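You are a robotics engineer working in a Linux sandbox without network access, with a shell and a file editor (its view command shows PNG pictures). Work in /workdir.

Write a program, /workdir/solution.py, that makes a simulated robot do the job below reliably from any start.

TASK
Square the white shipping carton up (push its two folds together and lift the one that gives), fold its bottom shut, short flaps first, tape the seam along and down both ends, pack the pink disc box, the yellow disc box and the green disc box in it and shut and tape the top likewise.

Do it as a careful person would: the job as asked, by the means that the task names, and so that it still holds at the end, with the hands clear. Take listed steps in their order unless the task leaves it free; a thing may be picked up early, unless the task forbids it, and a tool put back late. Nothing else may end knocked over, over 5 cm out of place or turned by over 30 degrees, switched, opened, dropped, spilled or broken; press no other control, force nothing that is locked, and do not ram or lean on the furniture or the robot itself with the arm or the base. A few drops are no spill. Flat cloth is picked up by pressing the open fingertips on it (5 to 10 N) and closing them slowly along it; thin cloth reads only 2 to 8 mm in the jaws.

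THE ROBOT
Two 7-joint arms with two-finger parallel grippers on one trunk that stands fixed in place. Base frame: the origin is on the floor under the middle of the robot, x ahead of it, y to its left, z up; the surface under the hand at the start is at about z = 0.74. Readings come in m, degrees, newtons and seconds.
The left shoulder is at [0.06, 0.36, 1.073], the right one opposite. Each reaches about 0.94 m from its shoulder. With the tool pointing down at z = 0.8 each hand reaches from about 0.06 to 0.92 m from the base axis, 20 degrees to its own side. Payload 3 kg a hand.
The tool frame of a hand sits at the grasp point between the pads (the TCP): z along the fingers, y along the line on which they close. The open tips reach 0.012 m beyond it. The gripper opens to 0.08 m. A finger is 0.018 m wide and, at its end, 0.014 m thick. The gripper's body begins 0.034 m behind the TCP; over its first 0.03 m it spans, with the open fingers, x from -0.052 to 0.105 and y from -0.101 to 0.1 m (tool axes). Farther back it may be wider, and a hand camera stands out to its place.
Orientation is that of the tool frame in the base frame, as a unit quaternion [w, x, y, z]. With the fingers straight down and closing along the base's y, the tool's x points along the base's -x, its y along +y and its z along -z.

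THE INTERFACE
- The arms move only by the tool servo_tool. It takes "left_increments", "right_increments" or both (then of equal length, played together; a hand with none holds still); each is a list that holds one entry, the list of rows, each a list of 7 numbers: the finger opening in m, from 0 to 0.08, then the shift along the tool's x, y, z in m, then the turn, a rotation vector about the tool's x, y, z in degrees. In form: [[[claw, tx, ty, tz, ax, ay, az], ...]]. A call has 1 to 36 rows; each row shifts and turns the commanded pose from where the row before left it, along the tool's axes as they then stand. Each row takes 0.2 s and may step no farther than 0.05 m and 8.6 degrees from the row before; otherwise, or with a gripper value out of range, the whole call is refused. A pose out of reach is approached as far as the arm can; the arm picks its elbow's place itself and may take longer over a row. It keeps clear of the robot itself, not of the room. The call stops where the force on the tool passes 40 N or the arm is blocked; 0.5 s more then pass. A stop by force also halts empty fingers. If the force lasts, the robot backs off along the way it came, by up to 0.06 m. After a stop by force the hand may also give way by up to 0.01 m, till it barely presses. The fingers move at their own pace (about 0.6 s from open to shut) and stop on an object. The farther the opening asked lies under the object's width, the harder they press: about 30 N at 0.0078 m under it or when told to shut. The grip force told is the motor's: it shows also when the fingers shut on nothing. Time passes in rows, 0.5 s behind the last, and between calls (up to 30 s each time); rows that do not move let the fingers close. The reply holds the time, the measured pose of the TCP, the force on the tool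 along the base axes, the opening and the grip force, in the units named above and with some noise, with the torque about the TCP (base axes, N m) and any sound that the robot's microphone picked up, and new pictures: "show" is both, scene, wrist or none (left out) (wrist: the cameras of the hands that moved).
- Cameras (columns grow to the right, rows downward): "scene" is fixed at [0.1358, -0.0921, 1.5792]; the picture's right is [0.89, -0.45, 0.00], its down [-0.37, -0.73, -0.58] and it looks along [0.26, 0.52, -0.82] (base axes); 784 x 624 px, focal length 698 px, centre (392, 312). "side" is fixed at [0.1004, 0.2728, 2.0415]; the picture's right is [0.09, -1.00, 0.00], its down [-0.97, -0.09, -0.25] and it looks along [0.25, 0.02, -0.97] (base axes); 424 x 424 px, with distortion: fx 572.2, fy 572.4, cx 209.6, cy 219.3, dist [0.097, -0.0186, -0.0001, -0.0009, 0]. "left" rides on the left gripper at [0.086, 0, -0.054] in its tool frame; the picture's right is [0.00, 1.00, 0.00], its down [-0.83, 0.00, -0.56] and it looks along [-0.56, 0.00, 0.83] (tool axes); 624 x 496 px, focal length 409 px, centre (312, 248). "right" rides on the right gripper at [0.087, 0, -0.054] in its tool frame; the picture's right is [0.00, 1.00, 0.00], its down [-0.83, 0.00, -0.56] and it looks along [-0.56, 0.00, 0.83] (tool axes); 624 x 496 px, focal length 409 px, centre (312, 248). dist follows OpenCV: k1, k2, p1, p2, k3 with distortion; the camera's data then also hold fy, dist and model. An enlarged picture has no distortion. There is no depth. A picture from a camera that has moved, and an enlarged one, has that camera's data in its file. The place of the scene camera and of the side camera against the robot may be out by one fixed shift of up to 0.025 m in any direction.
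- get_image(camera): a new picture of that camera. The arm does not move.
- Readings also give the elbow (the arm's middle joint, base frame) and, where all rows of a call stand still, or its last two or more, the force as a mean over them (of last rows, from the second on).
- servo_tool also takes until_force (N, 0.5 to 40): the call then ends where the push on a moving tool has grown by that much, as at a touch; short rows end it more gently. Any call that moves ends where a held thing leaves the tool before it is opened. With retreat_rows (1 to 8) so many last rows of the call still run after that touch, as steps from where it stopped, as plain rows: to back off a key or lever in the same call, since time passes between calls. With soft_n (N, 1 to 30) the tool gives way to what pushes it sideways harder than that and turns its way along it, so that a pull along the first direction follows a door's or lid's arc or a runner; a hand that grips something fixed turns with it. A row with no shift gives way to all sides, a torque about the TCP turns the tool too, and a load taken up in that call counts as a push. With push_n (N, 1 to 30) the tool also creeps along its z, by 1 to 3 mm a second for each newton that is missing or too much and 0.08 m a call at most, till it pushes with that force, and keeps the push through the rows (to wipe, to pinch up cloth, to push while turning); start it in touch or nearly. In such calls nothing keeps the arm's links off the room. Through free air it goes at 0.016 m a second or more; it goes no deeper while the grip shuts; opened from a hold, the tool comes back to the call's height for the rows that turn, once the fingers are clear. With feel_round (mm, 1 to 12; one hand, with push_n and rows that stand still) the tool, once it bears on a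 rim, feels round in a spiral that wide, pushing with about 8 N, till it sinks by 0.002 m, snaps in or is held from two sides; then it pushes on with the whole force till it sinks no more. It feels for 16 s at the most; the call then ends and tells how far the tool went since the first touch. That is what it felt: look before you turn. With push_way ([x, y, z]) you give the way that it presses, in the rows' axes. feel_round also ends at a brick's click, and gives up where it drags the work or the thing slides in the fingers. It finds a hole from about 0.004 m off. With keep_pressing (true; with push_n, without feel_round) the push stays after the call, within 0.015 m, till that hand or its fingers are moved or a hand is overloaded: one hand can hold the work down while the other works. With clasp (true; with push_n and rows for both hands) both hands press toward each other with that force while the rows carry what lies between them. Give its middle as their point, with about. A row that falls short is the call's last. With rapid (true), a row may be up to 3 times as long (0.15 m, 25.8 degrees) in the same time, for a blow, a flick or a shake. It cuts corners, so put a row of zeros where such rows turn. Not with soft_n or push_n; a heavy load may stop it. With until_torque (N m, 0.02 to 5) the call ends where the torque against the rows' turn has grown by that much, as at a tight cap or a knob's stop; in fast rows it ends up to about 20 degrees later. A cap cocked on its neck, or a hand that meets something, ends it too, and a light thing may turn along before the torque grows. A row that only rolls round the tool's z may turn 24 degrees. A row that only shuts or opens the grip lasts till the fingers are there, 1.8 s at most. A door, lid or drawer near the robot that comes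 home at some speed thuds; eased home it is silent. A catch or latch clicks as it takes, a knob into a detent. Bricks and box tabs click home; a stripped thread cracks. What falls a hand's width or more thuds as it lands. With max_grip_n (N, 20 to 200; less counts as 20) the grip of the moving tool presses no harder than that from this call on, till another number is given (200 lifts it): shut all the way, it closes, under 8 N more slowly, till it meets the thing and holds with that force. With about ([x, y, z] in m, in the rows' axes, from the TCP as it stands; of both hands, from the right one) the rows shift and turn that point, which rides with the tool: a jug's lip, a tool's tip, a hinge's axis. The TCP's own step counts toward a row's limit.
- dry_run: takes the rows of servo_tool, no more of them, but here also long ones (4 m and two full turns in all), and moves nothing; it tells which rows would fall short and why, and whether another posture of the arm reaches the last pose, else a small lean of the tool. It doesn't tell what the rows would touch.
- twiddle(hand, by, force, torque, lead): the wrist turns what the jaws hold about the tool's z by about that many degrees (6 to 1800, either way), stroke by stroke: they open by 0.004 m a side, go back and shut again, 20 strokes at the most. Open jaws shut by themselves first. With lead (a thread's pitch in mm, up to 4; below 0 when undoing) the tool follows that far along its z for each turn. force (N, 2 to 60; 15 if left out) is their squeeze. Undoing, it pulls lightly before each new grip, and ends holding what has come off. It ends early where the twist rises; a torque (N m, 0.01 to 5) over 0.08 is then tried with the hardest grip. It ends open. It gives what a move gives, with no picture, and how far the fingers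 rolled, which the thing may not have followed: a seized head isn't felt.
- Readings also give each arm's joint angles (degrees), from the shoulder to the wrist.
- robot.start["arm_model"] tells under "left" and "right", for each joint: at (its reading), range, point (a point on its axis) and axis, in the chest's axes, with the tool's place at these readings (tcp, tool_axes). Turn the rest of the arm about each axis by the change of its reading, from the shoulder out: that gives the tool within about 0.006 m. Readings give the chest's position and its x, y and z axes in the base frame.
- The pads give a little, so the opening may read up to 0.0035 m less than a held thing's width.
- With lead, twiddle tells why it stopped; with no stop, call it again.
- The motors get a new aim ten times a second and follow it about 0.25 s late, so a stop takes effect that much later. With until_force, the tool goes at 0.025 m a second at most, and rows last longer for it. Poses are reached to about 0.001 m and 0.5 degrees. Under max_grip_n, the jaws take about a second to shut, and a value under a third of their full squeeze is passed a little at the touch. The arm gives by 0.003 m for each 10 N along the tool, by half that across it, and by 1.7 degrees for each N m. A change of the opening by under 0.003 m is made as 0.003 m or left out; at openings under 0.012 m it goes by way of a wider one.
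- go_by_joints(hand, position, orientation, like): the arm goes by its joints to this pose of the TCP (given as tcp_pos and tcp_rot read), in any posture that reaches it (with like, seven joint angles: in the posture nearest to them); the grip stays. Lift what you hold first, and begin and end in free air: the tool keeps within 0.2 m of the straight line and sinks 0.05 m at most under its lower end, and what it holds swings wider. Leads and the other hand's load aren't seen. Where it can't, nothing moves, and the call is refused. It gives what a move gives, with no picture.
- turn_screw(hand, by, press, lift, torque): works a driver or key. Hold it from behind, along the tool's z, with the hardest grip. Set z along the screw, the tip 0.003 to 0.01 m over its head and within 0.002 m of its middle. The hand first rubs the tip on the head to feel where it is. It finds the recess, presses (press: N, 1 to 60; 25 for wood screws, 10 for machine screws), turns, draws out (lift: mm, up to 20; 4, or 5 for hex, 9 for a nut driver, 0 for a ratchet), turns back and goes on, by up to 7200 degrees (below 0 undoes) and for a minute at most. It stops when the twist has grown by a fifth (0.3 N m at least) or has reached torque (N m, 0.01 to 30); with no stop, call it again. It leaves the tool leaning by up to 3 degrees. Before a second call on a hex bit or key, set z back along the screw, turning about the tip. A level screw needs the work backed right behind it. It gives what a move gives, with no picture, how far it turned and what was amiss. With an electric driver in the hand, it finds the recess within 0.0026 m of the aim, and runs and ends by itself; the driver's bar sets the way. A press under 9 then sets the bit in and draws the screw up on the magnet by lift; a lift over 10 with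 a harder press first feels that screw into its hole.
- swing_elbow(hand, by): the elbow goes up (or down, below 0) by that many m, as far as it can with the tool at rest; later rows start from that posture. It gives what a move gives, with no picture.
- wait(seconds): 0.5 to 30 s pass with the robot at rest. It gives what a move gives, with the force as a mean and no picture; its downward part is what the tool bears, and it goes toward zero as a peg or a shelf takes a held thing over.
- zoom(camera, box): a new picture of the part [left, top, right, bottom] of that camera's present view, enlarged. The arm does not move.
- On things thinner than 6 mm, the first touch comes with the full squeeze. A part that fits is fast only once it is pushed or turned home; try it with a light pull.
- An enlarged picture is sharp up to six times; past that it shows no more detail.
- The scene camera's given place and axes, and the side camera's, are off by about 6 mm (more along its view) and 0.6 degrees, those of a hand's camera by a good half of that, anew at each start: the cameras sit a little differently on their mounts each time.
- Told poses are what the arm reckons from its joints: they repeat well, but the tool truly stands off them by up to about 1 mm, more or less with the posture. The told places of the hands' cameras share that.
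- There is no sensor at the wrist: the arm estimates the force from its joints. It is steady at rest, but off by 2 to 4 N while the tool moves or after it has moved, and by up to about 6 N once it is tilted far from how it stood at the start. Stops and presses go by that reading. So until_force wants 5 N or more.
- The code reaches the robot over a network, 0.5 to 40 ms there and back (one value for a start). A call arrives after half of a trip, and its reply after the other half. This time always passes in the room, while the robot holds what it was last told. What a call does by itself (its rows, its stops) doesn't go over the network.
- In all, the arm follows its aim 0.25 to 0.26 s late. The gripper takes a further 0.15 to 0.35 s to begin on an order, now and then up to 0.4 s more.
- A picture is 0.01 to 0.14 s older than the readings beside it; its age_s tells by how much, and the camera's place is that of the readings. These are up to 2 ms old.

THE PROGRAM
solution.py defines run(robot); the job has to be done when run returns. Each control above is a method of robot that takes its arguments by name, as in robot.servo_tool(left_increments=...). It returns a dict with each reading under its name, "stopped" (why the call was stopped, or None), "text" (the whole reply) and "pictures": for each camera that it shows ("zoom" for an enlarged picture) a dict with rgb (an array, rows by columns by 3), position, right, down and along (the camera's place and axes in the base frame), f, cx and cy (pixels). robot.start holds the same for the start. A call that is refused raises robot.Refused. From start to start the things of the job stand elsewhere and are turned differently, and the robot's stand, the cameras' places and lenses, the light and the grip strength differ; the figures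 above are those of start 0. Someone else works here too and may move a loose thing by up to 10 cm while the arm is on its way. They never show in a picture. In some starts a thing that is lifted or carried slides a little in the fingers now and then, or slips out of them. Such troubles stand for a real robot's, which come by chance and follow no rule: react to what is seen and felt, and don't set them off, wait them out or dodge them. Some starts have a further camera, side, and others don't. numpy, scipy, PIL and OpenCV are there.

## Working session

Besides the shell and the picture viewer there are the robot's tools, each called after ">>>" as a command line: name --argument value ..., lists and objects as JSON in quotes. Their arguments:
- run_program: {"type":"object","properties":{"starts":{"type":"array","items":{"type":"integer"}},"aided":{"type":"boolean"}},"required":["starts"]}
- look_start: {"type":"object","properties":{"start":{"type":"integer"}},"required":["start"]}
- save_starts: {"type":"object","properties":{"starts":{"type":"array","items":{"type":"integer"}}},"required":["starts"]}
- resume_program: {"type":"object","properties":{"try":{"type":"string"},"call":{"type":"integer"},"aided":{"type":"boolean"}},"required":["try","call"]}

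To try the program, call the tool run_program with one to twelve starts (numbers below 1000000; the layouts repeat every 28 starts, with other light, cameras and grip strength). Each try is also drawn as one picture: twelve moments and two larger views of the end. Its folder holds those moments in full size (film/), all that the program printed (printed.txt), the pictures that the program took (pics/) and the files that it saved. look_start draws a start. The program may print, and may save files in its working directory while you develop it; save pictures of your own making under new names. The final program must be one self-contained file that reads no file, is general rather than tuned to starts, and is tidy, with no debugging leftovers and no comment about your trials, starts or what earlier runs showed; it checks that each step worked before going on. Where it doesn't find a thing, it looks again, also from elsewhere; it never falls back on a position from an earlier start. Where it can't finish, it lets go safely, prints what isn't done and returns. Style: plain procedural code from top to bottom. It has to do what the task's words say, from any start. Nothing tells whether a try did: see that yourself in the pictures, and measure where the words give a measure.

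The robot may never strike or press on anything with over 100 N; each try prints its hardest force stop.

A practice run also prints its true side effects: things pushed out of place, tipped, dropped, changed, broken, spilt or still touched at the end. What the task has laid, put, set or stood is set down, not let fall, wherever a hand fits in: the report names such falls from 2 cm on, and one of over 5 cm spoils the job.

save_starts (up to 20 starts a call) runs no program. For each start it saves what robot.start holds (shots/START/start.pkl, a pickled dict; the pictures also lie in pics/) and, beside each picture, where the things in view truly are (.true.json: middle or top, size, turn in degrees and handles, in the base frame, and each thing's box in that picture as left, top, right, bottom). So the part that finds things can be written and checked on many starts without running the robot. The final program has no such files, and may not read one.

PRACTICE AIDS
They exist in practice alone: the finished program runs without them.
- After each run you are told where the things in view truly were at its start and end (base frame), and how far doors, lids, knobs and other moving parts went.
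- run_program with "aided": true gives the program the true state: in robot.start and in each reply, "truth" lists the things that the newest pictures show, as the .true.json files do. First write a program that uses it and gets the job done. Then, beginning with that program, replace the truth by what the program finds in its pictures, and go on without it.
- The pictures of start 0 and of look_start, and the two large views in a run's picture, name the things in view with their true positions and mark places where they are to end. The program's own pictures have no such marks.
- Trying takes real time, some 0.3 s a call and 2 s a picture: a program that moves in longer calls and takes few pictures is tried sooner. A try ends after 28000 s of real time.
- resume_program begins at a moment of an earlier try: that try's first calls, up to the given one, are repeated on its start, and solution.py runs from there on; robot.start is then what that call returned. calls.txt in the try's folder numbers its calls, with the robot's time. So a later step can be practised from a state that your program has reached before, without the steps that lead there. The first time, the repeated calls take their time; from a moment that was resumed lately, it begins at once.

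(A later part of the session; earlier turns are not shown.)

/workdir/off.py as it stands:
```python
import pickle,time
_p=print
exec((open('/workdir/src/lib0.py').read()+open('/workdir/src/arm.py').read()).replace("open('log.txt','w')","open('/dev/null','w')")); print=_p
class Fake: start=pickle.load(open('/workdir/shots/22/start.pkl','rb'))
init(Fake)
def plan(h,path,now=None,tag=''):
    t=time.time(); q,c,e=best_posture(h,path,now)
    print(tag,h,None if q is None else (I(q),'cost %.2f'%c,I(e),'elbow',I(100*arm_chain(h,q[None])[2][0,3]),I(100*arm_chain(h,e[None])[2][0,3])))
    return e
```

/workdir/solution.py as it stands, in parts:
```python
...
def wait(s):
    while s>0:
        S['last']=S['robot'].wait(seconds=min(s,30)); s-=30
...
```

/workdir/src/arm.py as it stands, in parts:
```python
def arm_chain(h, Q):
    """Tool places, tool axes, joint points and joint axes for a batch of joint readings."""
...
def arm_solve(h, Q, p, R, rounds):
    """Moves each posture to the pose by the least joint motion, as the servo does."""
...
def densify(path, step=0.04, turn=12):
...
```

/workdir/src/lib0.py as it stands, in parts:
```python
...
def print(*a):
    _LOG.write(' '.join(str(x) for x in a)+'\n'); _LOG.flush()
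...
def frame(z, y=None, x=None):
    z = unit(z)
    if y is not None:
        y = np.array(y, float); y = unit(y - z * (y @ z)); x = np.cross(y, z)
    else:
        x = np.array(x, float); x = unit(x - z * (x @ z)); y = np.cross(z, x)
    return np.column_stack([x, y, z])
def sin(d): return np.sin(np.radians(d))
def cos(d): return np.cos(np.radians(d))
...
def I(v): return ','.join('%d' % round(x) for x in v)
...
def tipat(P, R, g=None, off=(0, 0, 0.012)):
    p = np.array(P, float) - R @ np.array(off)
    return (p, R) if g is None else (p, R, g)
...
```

View /workdir/v/a.png

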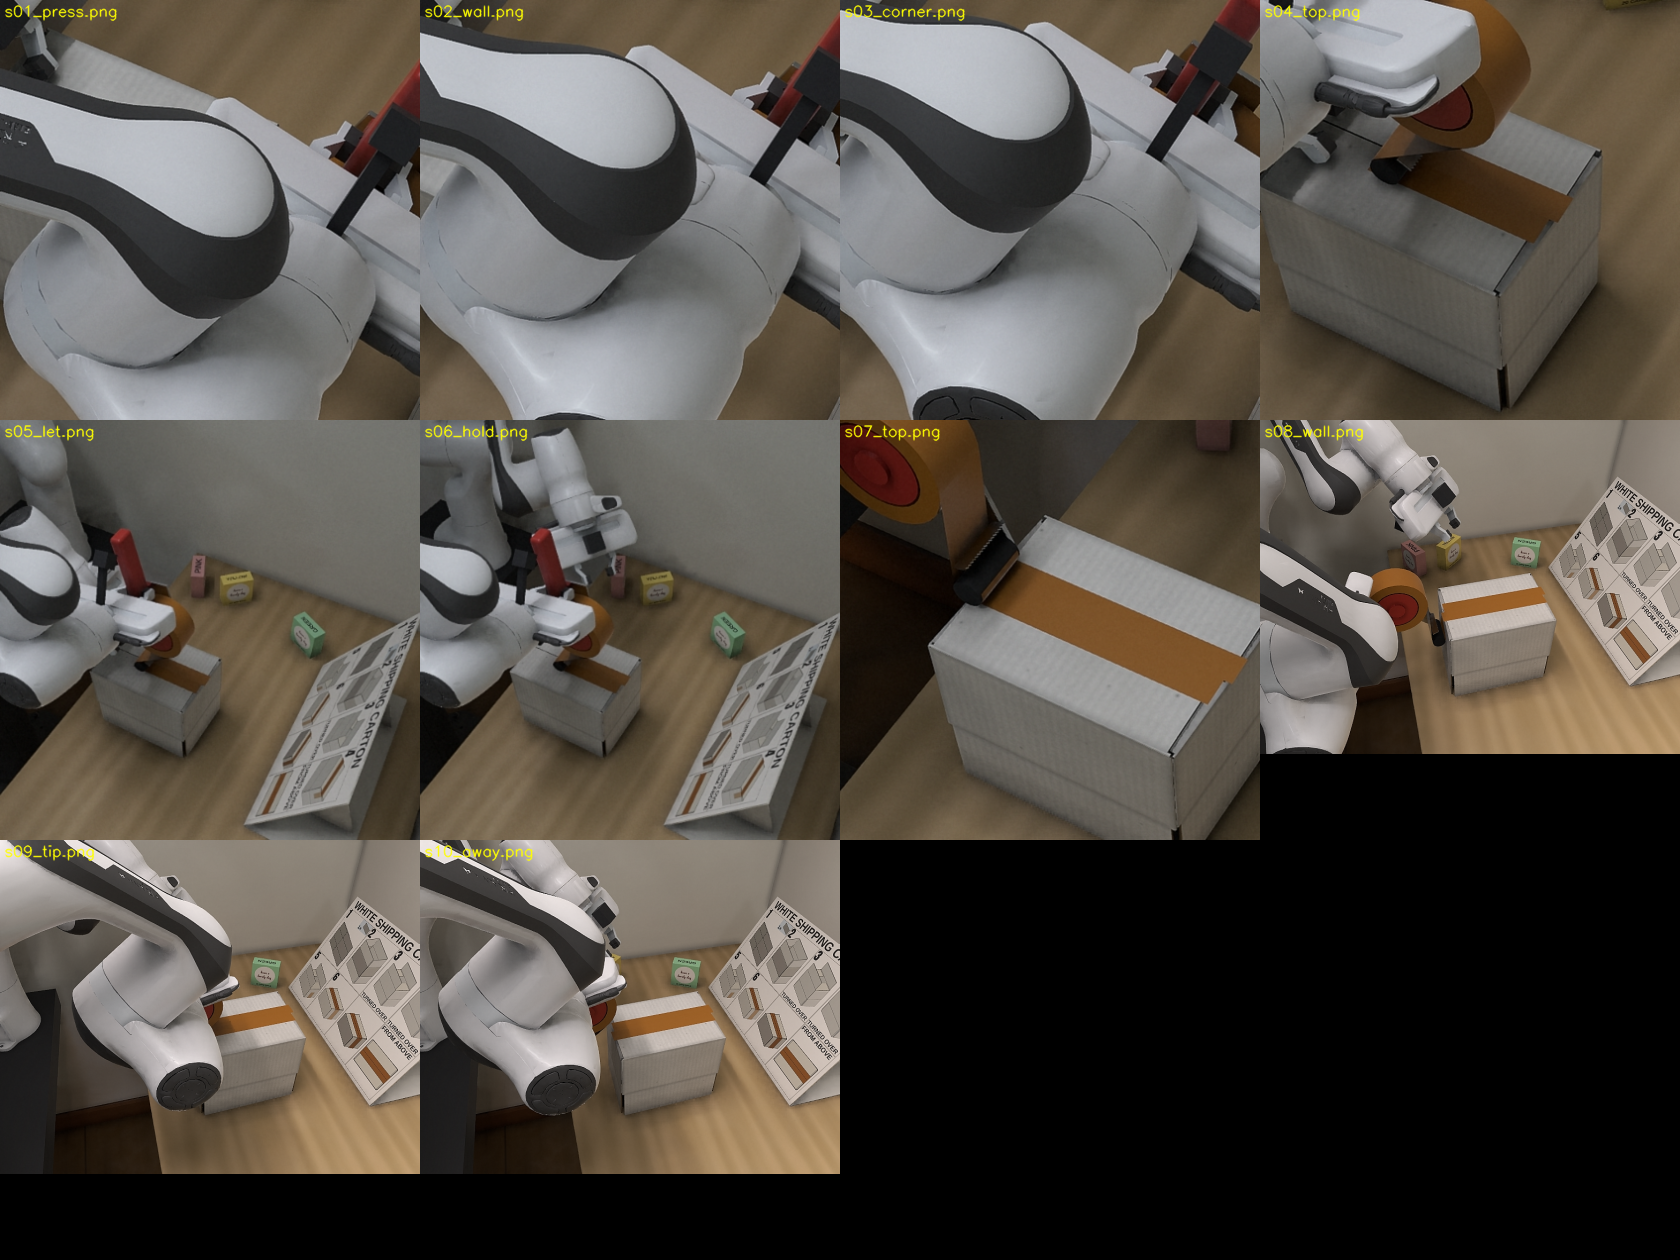

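```bash
cd /workdir; cat > t1.py <<'EOF'
from off import *
np.set_printoptions(precision=3,suppress=True)
def show(h,q):
    p,R,pts,ax=arm_chain(h,np.array([q],float)); print(h,I(q),p[0],'\n',pts[0][[2,3,4,6]],'a6',ax[0,5])
show('left',[12,11,-24,118,74,93,50])
c=np.array([0.55,0.0505,0.9115])
q=np.array([[-57,-36,110,148,46,-3,17.]])
p,R,_,_=arm_chain('left',q); p=p[0];R=R[0]
RL=frame(-Z*cos(45)-Y*sin(45),x=Y)
for pp,RR in densify([(p,R),(p+0.03*Z,R),(p+0.15*Y+0.06*Z,R),tipat(c+0.2*Y+0.08*Z,RL)],0.02,4):
    q,e,_=arm_solve('left',q,pp,RR,4)
    if abs(pp[0]-0.505)<0.006: show('left',q[0])
EOF
python3 t1.py; python3 - <<'EOF'
import pickle,numpy as np,cv2
s=pickle.load(open('/workdir/shots/22/start.pkl','rb'))
c=s['pictures']['side']
def hit(u,v,z):
    d=np.array(c['along'])+(u-c['cx'])/c['f']*np.array(c['right'])+(v-c['cy'])/c['f']*np.array(c['down']); p=np.array(c['position'])
    return np.round(p+d*(z-p[2])/d[2],3)
k=424/700
for u,v in ((1030-700,222),(1380-700,335),(1200-700,275)): print(hit(u*k,v*k,0.74))
EOF
```

```text
left 12,11,-24,118,74,93,50 [0.605 0.263 1.089] 
 [[0.119 0.347 1.383]
 [0.198 0.365 1.369]
 [0.542 0.449 1.198]
 [0.607 0.359 1.114]] a6 [-0.648  0.207 -0.733]
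left 60,-16,-54,164,-27,-14,0 [0.501 0.223 0.991] 
 [[0.017 0.435 1.377]
 [0.098 0.428 1.39 ]
 [0.327 0.33  1.086]
 [0.444 0.258 1.065]] a6 [ 0.519  0.854 -0.008]
left 69,-19,-65,163,-31,-11,-3 [0.504 0.226 0.991] 
 [[0.022 0.458 1.371]
 [0.104 0.454 1.383]
 [0.335 0.34  1.086]
 [0.45  0.265 1.066]] a6 [ 0.544  0.838 -0.044]
left 75,-24,-73,162,-34,-8,-7 [0.507 0.228 0.992] 
 [[0.026 0.483 1.362]
 [0.108 0.482 1.372]
 [0.343 0.349 1.087]
 [0.456 0.271 1.066]] a6 [ 0.552  0.828 -0.095]
left 78,-29,-78,160,-36,-5,-12 [0.511 0.23  0.993] 
 [[0.029 0.508 1.35 ]
 [0.111 0.51  1.359]
 [0.35  0.357 1.087]
 [0.462 0.277 1.066]] a6 [ 0.557  0.817 -0.148]
[0.374 0.559 0.74 ]
[0.952 0.585 0.74 ]
[0.669 0.576 0.74 ]
```

```bash
cd /workdir; cat lay.py; cat ortho.py | head -40
```

```text
import json,glob,pickle,numpy as np,cv2
from ortho import ortho
def things(s):
    T={}; boxes=[]
    for f in glob.glob('shots/%d/pics/*.true.json'%s):
        for t in json.load(open(f))['things']:
            if t['name']=='disc box':
                if not any(np.allclose(t['centre'],b['centre']) for b in boxes): boxes.append(t)
            else: T[t['name']]=t
    if 'white shipping carton' not in T:
        for n,off in (('back wall',0.14),('left wall',-0.03),('right wall',0.17)):
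            t=T.get('white shipping carton '+n)
            if t:
                w=-np.array(t['axis']); u=np.array([w[1],-w[0],0]); T['white shipping carton']=dict(centre=list(np.array(t['centre'])-off*u),yaw=float(np.degrees(np.arctan2(u[1],u[0])))); break
    return T,boxes
if __name__=='__main__':
  ims=[]
  for s in range(28):
    st=pickle.load(open('shots/%d/start.pkl'%s,'rb')); res=0.004
    a=ortho(st['pictures']['scene'],[0,0,0.74],[0,-1,0],[1,0,0],(-0.7,0.75),(0.15,1.1),res,0)
    b=ortho(st['pictures']['side'],[0,0,0.74],[0,-1,0],[1,0,0],(-0.7,0.75),(0.15,1.1),res,0)
    im=np.where(a.sum(2,keepdims=True)>0,a,b).copy()
    P=lambda p:(int((0.7-p[1])/res),int((1.1-p[0])/res))
    T,boxes=things(s)
    def rect(c,yaw,x0,x1,y0,y1,col):
        u=np.array([np.cos(np.radians(yaw)),np.sin(np.radians(yaw))]); w=np.array([-u[1],u[0]])
        cv2.polylines(im,[np.array([P(np.array(c[:2])+u*x+w*y) for x,y in((x0,y0),(x1,y0),(x1,y1),(x0,y1))])],True,col,1)
    c=T['white shipping carton']; rect(c['centre'],c['yaw'],-.1,.24,-.12,.12,(255,0,0))
    for b in boxes: rect(b['centre'],b['yaw'],-.038,.038,-.016,.016,(255,0,255))
    if 'red tape gun' in T: g=T['red tape gun']; rect(g['centre'],g['yaw'],-.153,.153,-.063,.063,(0,0,255))
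    if 'leaflet' in T: g=T['leaflet']; rect(g['centre'],g['yaw'],-g['size'][0]/2,g['size'][0]/2,-g['size'][1]/2,g['size'][1]/2,(0,255,0))
    cv2.line(im,P((0.5,0.7)),P((0.5,-0.75)),(0,255,255),1); cv2.line(im,P((0.15,0)),P((1.1,0)),(0,255,255),1)
    cv2.putText(im,str(s),(2,16),0,0.6,(0,255,255),2); ims.append(im)
  ims+= [np.zeros_like(im)]*2
  cv2.imwrite('v/a.png',np.vstack([np.hstack(ims[i:i+5]) for i in range(0,30,5)]))
import pickle, numpy as np, cv2
def ortho(pic, origin, ax, ay, xr, yr, res=0.0005, grid=0.02):
    """resample pic on the plane origin + a*ax + b*ay; a to the right, b up"""
    a=np.arange(xr[0],xr[1],res); b=np.arange(yr[1],yr[0],-res)
    P=np.array(origin)+a[None,:,None]*np.array(ax)+b[:,None,None]*np.array(ay)-pic['position']
    d=P@pic['along']; u=pic['cx']+pic['f']*(P@pic['right'])/d; v=pic['cy']+pic['f']*(P@pic['down'])/d
    im=cv2.remap(np.ascontiguousarray(pic['rgb'][:,:,::-1]),(u-.5).astype(np.float32),(v-.5).astype(np.float32),cv2.INTER_LINEAR)
    if grid:
        ov=im.copy()
        for g in np.arange(np.ceil(xr[0]/grid)*grid,xr[1],grid):
            x=int(round((g-xr[0])/res)); cv2.line(ov,(x,0),(x,im.shape[0]),(0,255,0),1)
        for g in np.arange(np.ceil(yr[0]/grid)*grid,yr[1],grid):
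            y=int(round((yr[1]-g)/res)); cv2.line(ov,(0,y),(im.shape[1],y),(0,255,0),1)
        im=cv2.addWeighted(im,0.75,ov,0.25,0)
        for g in np.arange(np.ceil(xr[0]/grid)*grid,xr[1],grid):
            cv2.putText(im,'%d'%round(g*1000),(int(round((g-xr[0])/res))+1,10),0,0.35,(0,255,255),1)
        for g in np.arange(np.ceil(yr[0]/grid)*grid,yr[1],grid):
            cv2.putText(im,'%d'%round(g*1000),(0,int(round((yr[1]-g)/res))-1),0,0.35,(0,255,255),1)
    return im
def L(p): return pickle.load(open(p,'rb'))
```

```bash
cd /workdir; python3 lay.py; cp v/a.png v/layouts.png
```

```text
(no output)
```

View /workdir/v/layouts.png

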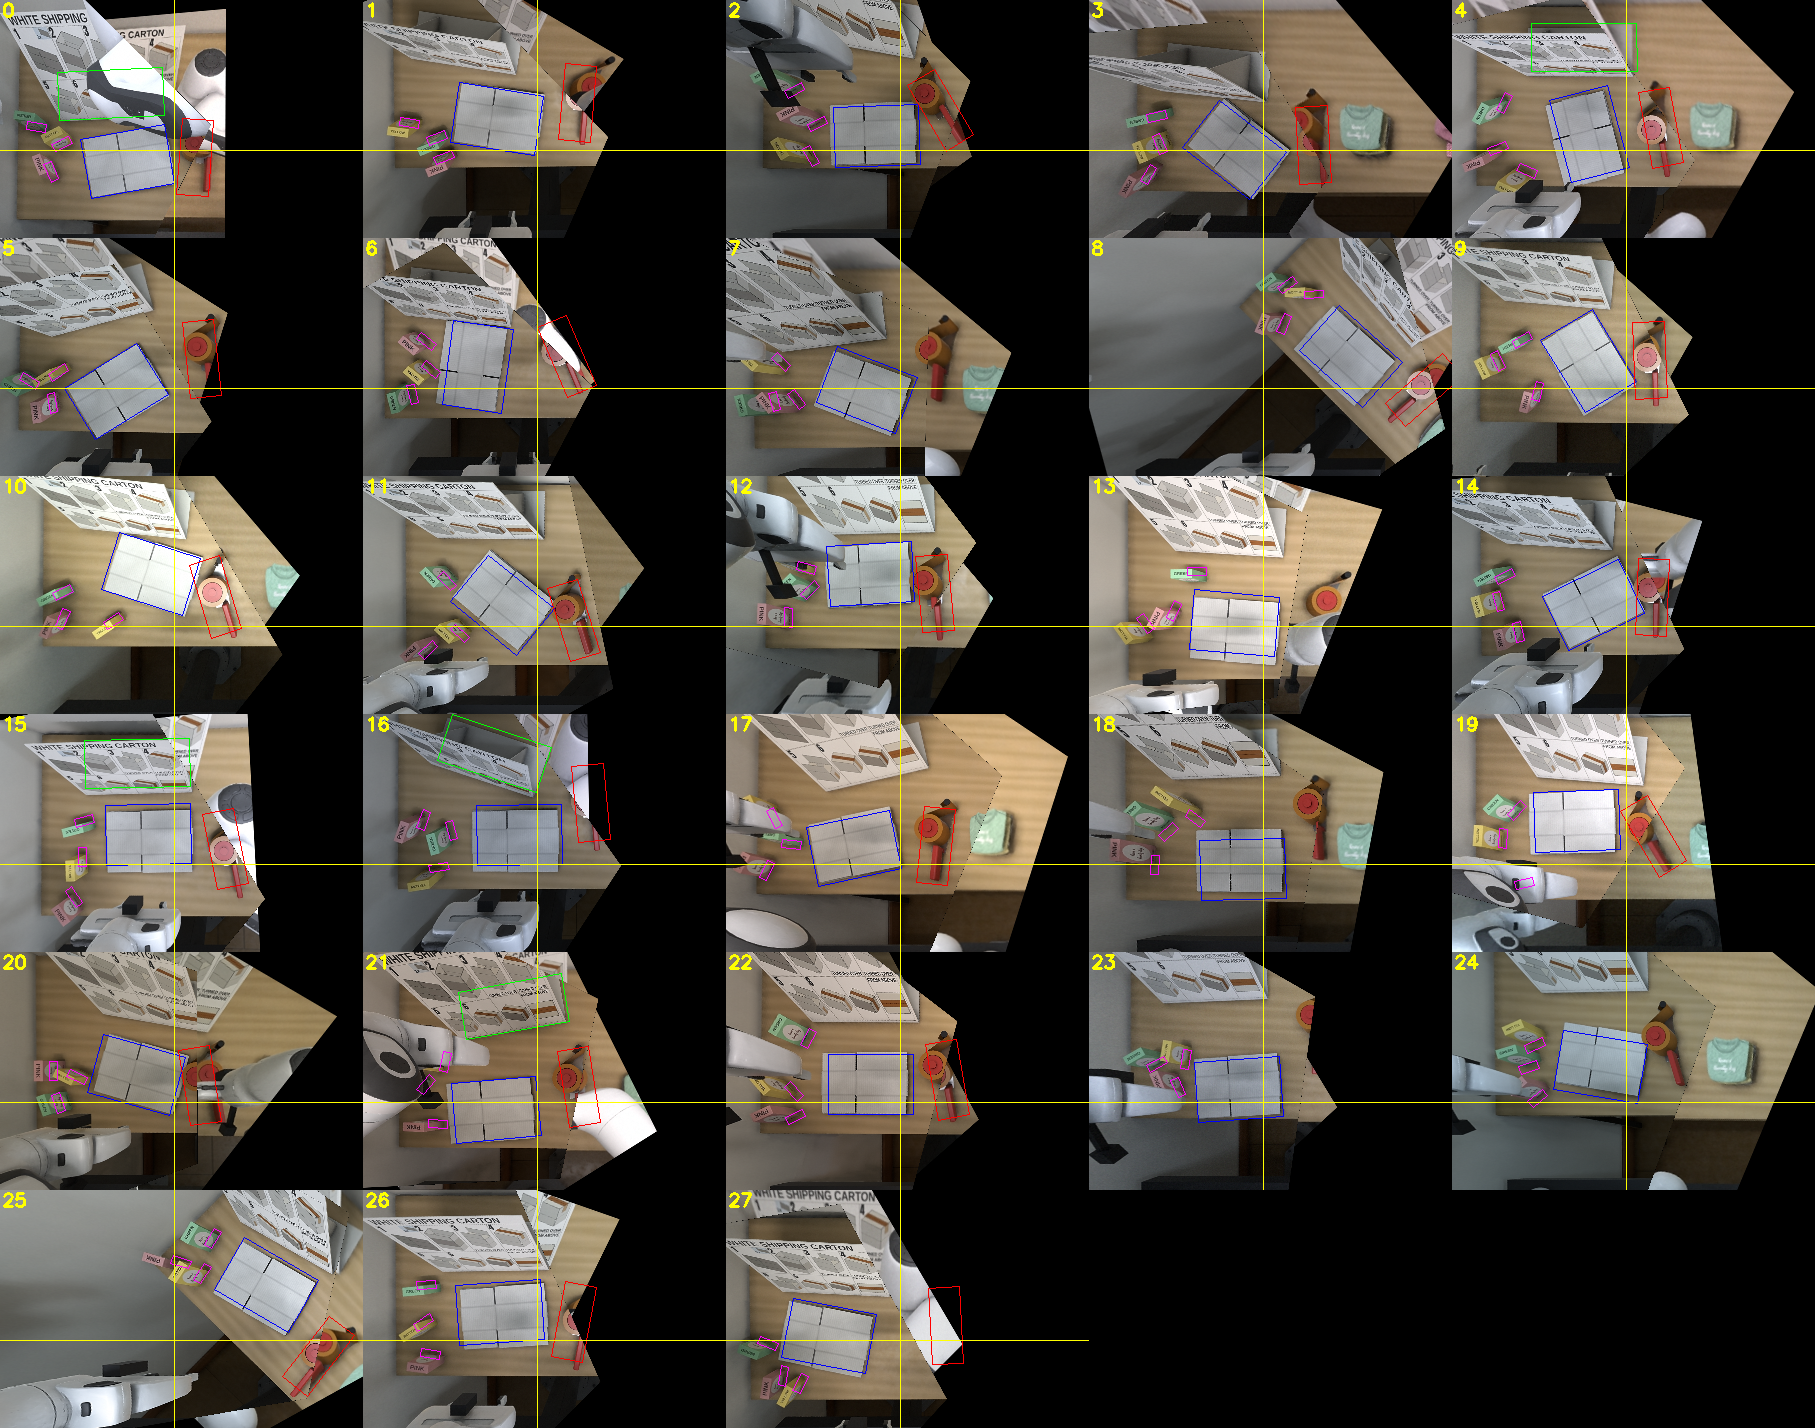

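```bash
cd /workdir; mkdir -p old; cp -r src old/src1; cp mk.sh off.py old/; cat > src/core.py <<'EOF'
import re

import cv2
import numpy as np
from scipy.optimize import least_squares
from scipy.spatial.transform import Rotation

X, Y, Z = np.eye(3)
HANDS = ('left', 'right')
TABLE = 0.74
TIP = np.array([0, 0, 0.012])
S = {}


class Snag(Exception):
    """A step did not work out."""


# ---------------------------------------------------------------- geometry

def sin(degrees):
    return np.sin(np.radians(degrees))


def cos(degrees):
    return np.cos(np.radians(degrees))


def unit(v):
    return np.array(v, float) / np.linalg.norm(v)


def rot(axis, degrees):
    return Rotation.from_rotvec(unit(axis) * np.radians(degrees)).as_matrix()


def heading(degrees):
    return np.array([cos(degrees), sin(degrees), 0])


def azimuth(v):
    return np.degrees(np.arctan2(v[1], v[0]))


def wrap(degrees, period=360):
    return (degrees + period / 2) % period - period / 2


def turn_between(R0, R1):
    return Rotation.from_matrix(R0.T @ R1).as_rotvec(degrees=True)


def frame(z, x):
    """Axes with this z, and x as near to the given one as can be."""
    z = unit(z)
    x = unit(x - z * (x @ z))
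    return np.column_stack([x, np.cross(z, x), z])


def leaning(way, degrees):
    """The direction that leans from straight down toward a level way."""
    return way * sin(degrees) - Z * cos(degrees)


def tip_at(point, R, opening, tip=TIP):
    """The hand pose that puts a point of the fingers (tool axes) at a place."""
    return point - R @ np.array(tip), R, opening


def raised(pose, by):
    return (pose[0] + by * Z,) + tuple(pose[1:])


def between(start, path, step, turn):
    """The poses at even steps from start through each pose of the path, as a list per leg."""
    legs = []
    for end in path:
        by = turn_between(start[1], end[1])
        count = int(np.ceil(max(np.linalg.norm(end[0] - start[0]) / step, np.linalg.norm(by) / turn, 1e-6) - 1e-9))
        legs.append((start, end, by, max(count, 1)))
        start = end
    return legs


def along(leg, share):
    start, end, by, _ = leg
    return start[0] + (end[0] - start[0]) * share, start[1] @ Rotation.from_rotvec(by * share, degrees=True).as_matrix()


# ---------------------------------------------------------------- moving the hands

def measured(hand):
    w, x, y, z = S['reply'][hand + '_tcp_rot']
    return np.array(S['reply'][hand + '_tcp_pos']), Rotation.from_quat([x, y, z, w]).as_matrix()


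def force(hand):
    return np.array(S['reply'][hand + '_ft_force'])


def jaws(hand):
    return S['reply'][hand + '_gripper_width']


def joints(hand):
    return np.array(S['reply'][hand + '_joint angles'], float)


def take_reply(reply):
    S['reply'] = reply
    for line in re.findall(r'heard: (.*)', reply['text']):
        S['heard'] += re.findall(r'[a-z]+', line)
    return reply


def sync(hand):
    S[hand] = measured(hand) + (S[hand][2],)


def servo(left=None, right=None, step=0.04, turn=8, hold=0, **options):
    """Leads the hands through their poses (place, axes, opening), leg by leg together. Tells why it stopped."""
    paths = {h: p if isinstance(p, list) else [p] for h, p in zip(HANDS, (left, right)) if p is not None}
    count = max(len(p) for p in paths.values())
    legs = {h: between(S[h], p + p[-1:] * (count - len(p)), step, turn) for h, p in paths.items()}
    poses = {h: [S[h]] for h in paths}
    for k in range(count):
        rows = max(legs[h][k][3] for h in paths)
        for h in paths:
            poses[h] += [along(legs[h][k], (i + 1) / rows) + (legs[h][k][1][2],) for i in range(rows)]
    for h in paths:
        poses[h] += poses[h][-1:] * hold
    for first in range(0, len(poses[h]) - 1, 36):
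        rows = {}
        for h in paths:
            part = poses[h][first:first + 37]
            rows[h + '_increments'] = [[[float(v) for v in (b[2], *(a[1].T @ (b[0] - a[0])), *turn_between(a[1], b[1]))]
                                        for a, b in zip(part, part[1:])]]
            S[h] = part[-1]
        reply = take_reply(S['robot'].servo_tool(**rows, **options))
        trace(paths)
        if reply['stopped'] or 'commanded pose' in reply['text'] or 'push_n' in options:
            for h in paths:
                sync(h)
        if reply['stopped']:
            return reply['stopped']
    return None


def work(left=None, right=None, **options):
    """A move that may touch things, and must get to its end."""
    stopped = servo(left, right, **options)
    if stopped:
        raise Snag('a move was stopped: ' + stopped)


def move(left=None, right=None, **options):
    """A move through free air; what it misses its end by is made good."""
    work(left, right, **options)
    for hand, path in zip(HANDS, (left, right)):
        for attempt in range(3):
            aim, (place, axes) = S[hand], measured(hand)
            if path is None or np.linalg.norm(aim[0] - place) < 0.002 and np.linalg.norm(turn_between(aim[1], axes)) < 0.8:
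                break
            if attempt == 2:
                if np.linalg.norm(aim[0] - place) > 0.01:
                    sync(hand)
                    raise Snag('the %s hand does not reach its place' % hand)
            else:
                sync(hand)
                work(**{hand: aim}, step=0.02, turn=4, hold=1)


def shifted(hand, by):
    return (S[hand][0] + by,) + S[hand][1:]


def set_jaws(hand, opening):
    work(**{hand: S[hand][:2] + (opening,)}, hold=3)
    return jaws(hand)


def pause(seconds):
    take_reply(S['robot'].wait(seconds=seconds))


# ---------------------------------------------------------------- choosing the arms' postures

BALL_RADII = np.array([.075, .075, .065, .065, .065, .065, .05, .05, .05, .06, .055, .055, .055, .038, .038, .038, .028, .02])
HAND_BALLS = 13
TOOL_BALLS = np.array([[0, 0, -.245], [0, 0, -.2], [0, 0, -.15], [0, -.068, -.07], [0, 0, -.07], [0, .068, -.07],
                       [.093, 0, -.068], [0, 0, -.005]])


def arm_chain(hand, Q):
    """Tool places, tool axes, joint points and joint axes for a batch of joint readings."""
    model = S['arms'][hand]
    R, t, points, axes = np.tile(np.eye(3), (len(Q), 1, 1)), np.tile(S['chest'], (len(Q), 1)), [], []
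    for i in range(7):
        axis, point = unit(model['axis'][i]), np.array(model['point'][i])
        points.append(R @ point + t)
        axes.append(R @ axis)
        Ri = Rotation.from_rotvec((Q[:, i:i + 1] - model['at'][i]) * axis, degrees=True).as_matrix()
        t, R = t + np.einsum('nij,nj->ni', R, point - Ri @ point), R @ Ri
    return R @ np.array(model['tcp']) + t, R @ np.array(model['tool_axes']).T, np.stack(points, 1), np.stack(axes, 1)


def arm_balls(hand, Q):
    """The middles of the balls that cover the arm, from the upper arm to the fingers."""
    p, R, points, axes = arm_chain(hand, Q)
    shoulder, upper, elbow, wrist = (points[:, i] for i in (1, 2, 3, 4))
    balls = [(shoulder + upper) / 2, upper, elbow + 0.05 * axes[:, 3], elbow - 0.05 * axes[:, 3]]
    balls += [wrist + back * axes[:, 4] for back in (0.3, 0.2)]
    balls += [wrist + back * axes[:, 4] - 0.085 * axes[:, 5] for back in (0.13, 0.06, 0)] + [wrist]
    return np.concatenate([np.stack(balls, 1), p[:, None] + TOOL_BALLS @ R.transpose(0, 2, 1)], 1)


def arm_solve(hand, Q, place, axes, rounds):
    """Moves each posture to the pose by the least joint motion, as the servo does."""
    for left in range(rounds, -1, -1):
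        p, R, points, joint_axes = arm_chain(hand, Q)
        miss = np.hstack([place - p, 0.3 * Rotation.from_matrix(axes @ R.transpose(0, 2, 1)).as_rotvec()])
        if not left:
            return Q, np.linalg.norm(miss, axis=1)
        J = np.concatenate([np.cross(joint_axes, p[:, None] - points), 0.3 * joint_axes], 2)
        dq = (J @ np.linalg.solve(J.transpose(0, 2, 1) @ J + 1e-4 * np.eye(6), miss[..., None]))[..., 0]
        Q = Q + np.degrees(dq / np.maximum(1, np.abs(dq).max(1, keepdims=True) / 0.4))


def shortfall(room, wanted):
    return np.clip(1 - room / wanted, 0, None) ** 2


def posture_cost(hand, Q, other):
    """Grows near the joints' ends, the room's wall, the things on the table and the other arm's balls."""
    low, high = np.array(S['arms'][hand]['range']).T
    low[3] = 25
    margin = np.minimum(Q - low, high - Q)
    cost = shortfall(margin, 25).sum(1) + 20 * (margin.min(1) < 2)
    balls = arm_balls(hand, Q)
    normal, distance = S['wall']
    cost += 6 * shortfall((distance - balls @ normal - BALL_RADII).min(1), 0.05)
    cost += 3 * shortfall((balls[..., 2] - BALL_RADII)[:, :HAND_BALLS].min(1) - TABLE - 0.08, 0.05)
    cost += 0.3 * shortfall(balls[:, 2:4, 2].mean(1) - 1.0, 0.3)
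    gaps = np.linalg.norm(balls[:, None, :, None] - other[None, :, None], axis=4) - BALL_RADII[:, None] - BALL_RADII
    gaps[..., HAND_BALLS:, HAND_BALLS:] = 1
    return cost + 4 * shortfall(gaps.min((1, 2, 3)), 0.06)


def follow(hand, Q, path, other):
    """The worst cost of each posture as the servo leads it along the path, and the postures on the way."""
    worst, track = posture_cost(hand, Q, other), [Q]
    for leg in between(path[0], path[1:], 0.04, 10):
        for i in range(leg[3]):
            Q, miss = arm_solve(hand, Q, *along(leg, (i + 1) / leg[3]), 3)
            jump = np.clip(np.abs(Q - track[-1]).max(1) / 22 - 1, 0, None)
            worst = np.maximum(worst, posture_cost(hand, Q, other) + 1000 * miss * (miss > 0.001) + 3 * jump)
            track.append(Q)
    return worst, np.stack(track, 1)


def postures(hand, pose):
    """A spread of the postures that reach a pose."""
    low, high = np.array(S['arms'][hand]['range']).T
    spread = (-60, -30, 0, 30, 60)
    Q = np.array([joints(hand)] + [[a, 25, b, 120, c, 55, 0] for a in spread for b in spread for c in (-110, -40, 40, 110)])
    twist = Rotation.from_matrix(arm_chain(hand, Q)[1].transpose(0, 2, 1) @ pose[1]).as_quat()
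    Q[:, 6] -= np.degrees(2 * np.arctan2(twist[:, 2], twist[:, 3]))
    Q, miss = arm_solve(hand, Q, pose[0], pose[1], 20)
    Q = wrap(Q - (low + high) / 2) + (low + high) / 2
    Q = Q[(miss < 0.001) & (Q > low).all(1) & (Q < high).all(1)]
    return Q[np.unique(np.round(Q / 8), axis=0, return_index=True)[1]]


def other_arm(hand):
    other = HANDS[hand == 'left']
    return arm_balls(other, joints(other)[None])


def plan(hand, path, other=None):
    """The postures at the path's first pose, the best first: (rank, cost on the path, postures along the path)."""
    Q, now, standing = postures(hand, path[0]), joints(hand), other_arm(hand)
    if not len(Q):
        return []
    cost, track = follow(hand, Q, path, standing if other is None else other)
    start, way = measured(hand)[0], np.zeros(len(Q))
    for share in np.linspace(0.1, 0.9, 7):
        midway = now + (Q - now) * share
        place = arm_chain(hand, midway)[0]
        stray = np.linalg.norm(place - start - (path[0][0] - start) * share, axis=1)
        sunk = min(start[2], path[0][0][2]) - place[:, 2]
        way = np.maximum(way, posture_cost(hand, midway, standing) + 2 * (stray > 0.18) + 2 * (sunk > 0.045))
    rank = cost + 0.7 * way + 0.07 * (np.abs(Q - now)[:, :6].sum(1) / 90) ** 2
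    return [(rank[k], cost[k], track[k]) for k in np.argsort(rank)]


def clear_height(axes):
    """How high the tool must be, turned this way, for the whole hand to pass over all that stands on the table."""
    return S['tallest'] + 0.07 - ((TOOL_BALLS @ axes.T)[:, 2] - BALL_RADII[-len(TOOL_BALLS):]).min()


def above(pose):
    return raised(pose, max(0, clear_height(pose[1]) - pose[0][2]))


def rise(*hands):
    low = {h: above(S[h]) for h in hands if above(S[h])[0][2] > S[h][0][2] + 0.005}
    if low:
        work(**low)


def reach(hand, path, other=None):
    """Takes the hand over the path's first pose, in the posture that suits the path. Gives the balls that it will sweep."""
    rise(hand)
    start = above(path[0])
    options = plan(hand, [start] + path, other)
    stay, track = follow(hand, joints(hand)[None], [S[hand], start], other_arm(hand))
    onward, rest = follow(hand, track[:, -1], [start] + path, other_arm(hand) if other is None else other)
    options.append((max(stay[0], onward[0]) - 0.25, max(stay[0], onward[0]), None))
    for rank, cost, track in sorted(options, key=lambda option: option[0])[:6]:
        if cost > 15:
            continue
        if track is None:
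            track = rest[0]
            move(**{hand: start})
        else:
            x, y, z, w = Rotation.from_matrix(start[1]).as_quat()
            try:
                reply = take_reply(S['robot'].go_by_joints(hand=hand, position=start[0].tolist(), like=track[0].tolist(),
                                                           orientation=[float(v) for v in (w, x, y, z)]))
            except S['robot'].Refused:
                continue
            sync(hand)
            if reply['stopped']:
                raise Snag('a move was stopped: ' + reply['stopped'])
            move(**{hand: start})
        trace_plan(hand, rank, cost, track)
        return arm_balls(hand, track[np.linspace(0, len(track) - 1, 6).astype(int)])
    raise Snag('the %s arm has no posture for the next move' % hand)


def reach_both(left, right):
    rise(*HANDS)
    reach('right', right, reach('left', left))


def park(hand):
    side = 1 if hand == 'left' else -1
    reach(hand, [(np.array([0.42, 0.02 + 0.3 * side, 1.12]), frame(-Z, -X), 0.08)])


def begin(robot):
    S.update(robot=robot, heard=[], arms=robot.start['arm_model'], chest=np.array(robot.start['chest position']))
    S.update(wall=(Y, 0.54), tallest=1.01)
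    take_reply(robot.start)
    for hand in HANDS:
        S[hand] = measured(hand) + (min(jaws(hand), 0.08),)
EOF
cat > src/dev.py <<'EOF'


import pickle, time, builtins
_LOG = open('log.txt', 'w')
def print(*a):
    _LOG.write(' '.join(str(x) for x in a) + '\n'); _LOG.flush()
def I(v): return ','.join('%d' % round(x) for x in v)
KNOWN = ('time_s', 'left_', 'right_', 'chest', 'left joints allow', 'right joints allow', 'stops so far', 'hardest press', 'force stops')
def trace(hands):
    r = S['reply']; S['calls'] = S.get('calls', 0) + 1
    for l in r['text'].split('\n'):
        if not l.startswith(KNOWN) and not (l.startswith('heard') and S.get('quiet')): print('     !! t=%.1f' % r['time_s'], l[:130])
def trace_plan(hand, rank, cost, track):
    if S.get('plans', 1) and (cost > 1.0 or S.get('plans') == 2): print('   reach', hand, 'rank %.1f cost %.1f' % (rank, cost), I(track[0]), '->', I(track[-1]), '| now', I(joints(hand)))
def note(tag, *hands, q=False):
    r = S['reply']; s = '[%s] t=%.1f' % (tag, r['time_s'])
    for h in hands:
        s += ' | %s p=%s e=%s F=%s' % (h[0].upper(), I(measured(h)[0] * 1000), I((measured(h)[0] - S[h][0]) * 1000), I(force(h)))
        if S[h][2] < 0.005: s += ' g=%.1f' % (jaws(h) * 1000)
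        if q: s += ' q=%s' % I(joints(h))
    print(s)
def save(name, pic):
    cv2.imwrite(name + '.png', pic['rgb'][:, :, ::-1]); pickle.dump(pic, open(name + '.pkl', 'wb'))
def truth(r):
    T = {}
    for t in r.get('truth') or []:
        n = t['name'].replace('white shipping carton', 'C').strip()
        if n == 'disc box': T.setdefault('boxes', []).append(t)
        else: T[n] = t
    return T
def brief(T):
    s = ''
    for k, t in T.items():
        if k != 'boxes' and 'now' in t and abs(t['now']) > 1.5 and k not in ('C back wall',) and not (k == 'C left wall' and 'C right wall' in T): s += ' %s=%.0f' % (''.join(w[0] for w in k.split()[1:]), t['now'])
    for k in S.get('watch', ('C',)):
        for t in (T.get(k, []) if k == 'boxes' else [T[k]] if k in T else []):
            s += ' | %s %s yaw %d tilt %s' % (k[:3], I(np.array(t.get('centre', t.get('top'))) * 1000), t.get('yaw'), t.get('tilt'))
    return s
def snap(tag='', cam='side', keep=True):
    r = S['robot'].get_image(camera=cam); T = truth(r); S['n'] = S.get('n', 0) + 1
    if keep: save('s%02d_%s' % (S['n'], tag), r['pictures'][cam])
    print('   <%s>' % tag + brief(T))
    return T
def zoomP(cam, P, half, tag):
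    c = S.setdefault('cams', {}).get(cam) or S['robot'].get_image(camera=cam)['pictures'][cam]; S['cams'][cam] = c
    d = np.array(P) - c['position']; u = c['cx'] + c['f'] * (d @ c['right']) / (d @ c['along']); v = c['cy'] + c['f'] * (d @ c['down']) / (d @ c['along'])
    r = S['robot'].zoom(camera=cam, box=[max(0, int(u - half)), max(0, int(v - half)), int(u + half), int(v + half)]); S['n'] = S.get('n', 0) + 1
    save('s%02d_%s' % (S['n'], tag), r['pictures']['zoom'])
def resume(robot, start=22):
    s0 = pickle.load(open('/workdir/shots/%d/start.pkl' % start, 'rb'))
    for k in ('arm_model', 'chest position'): robot.start.setdefault(k, s0[k])
    begin(robot)
    for h in HANDS:
        if robot.start[h + '_finger_force'] > 10: S[h] = S[h][:2] + (0.0,)
EOF
cat > mk.sh <<'EOF'
#!/bin/bash
cat src/core.py src/dev.py "$@" > solution.py; python3 -m py_compile solution.py
EOF
python3 -c "
import pickle
s=pickle.load(open('shots/22/start.pkl','rb')); print(s.keys()); print(s['text'][-400:])
m=s['arm_model']['left']; import numpy as np; print(np.dot(m['axis'][6],m['tool_axes'][2])); m=s['arm_model']['right']; print(np.dot(m['axis'][6],m['tool_axes'][2]))
for k in range(28):
    s=pickle.load(open('shots/%d/start.pkl'%k,'rb')); print(k,s['chest position'],s['left_tcp_pos'],s['right_tcp_pos']) if k in (0,3,8,25,13) else 0
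"
```

```text
dict_keys(['stopped', 'text', 'time_s', 'left_tcp_pos', 'left_tcp_rot', 'left_ft_force', 'left_torque', 'left_gripper_width', 'left_finger_force', 'left_joint angles', 'left_elbow', 'right_tcp_pos', 'right_tcp_rot', 'right_ft_force', 'right_torque', 'right_gripper_width', 'right_finger_force', 'right_joint angles', 'right_elbow', 'chest position', 'chest axes', 'pictures', 'arm_model'])
, 1.335]
right_tcp_pos: [0.4851, 0.0018, 1.0804]
right_tcp_rot: [0.0, 0.0, 1.0, 0.0]
right_ft_force: [0.0, 0.0, 0.0]
right_torque: [0.0, 0.0, 0.0]
right_gripper_width: 0.0801
right_finger_force: 0.2
right_joint angles: [35.1, 1.5, 5.4, 115.3, -0.2, 63.3, 40.5]
right_elbow: [0.129, -0.3022, 1.387]
chest position: [0.0, -0.0001, 1.0729]
chest axes: [[1.0, 0.0, 0.0], [0.0, 1.0, 0.0], [0.0, 0.0, 1.0]]
-1.00000445
1.00000085
0 [-0.0002, 0.0001, 1.0731] [0.4166, 0.44, 1.0916] [0.5162, 0.0585, 1.0056]
3 [-0.0001, -0.0, 1.073] [0.2715, 0.4021, 1.0574] [0.4819, 0.0558, 0.9971]
8 [0.0, 0.0, 1.073] [0.6457, 0.1263, 1.0959] [0.4749, -0.3755, 1.0814]
13 [-0.0001, -0.0, 1.0732] [0.3682, 0.3857, 1.0969] [0.4072, 0.0515, 1.0639]
25 [0.0001, 0.0001, 1.0731] [0.5681, 0.1125, 1.0748] [0.4588, -0.351, 1.0246]
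```

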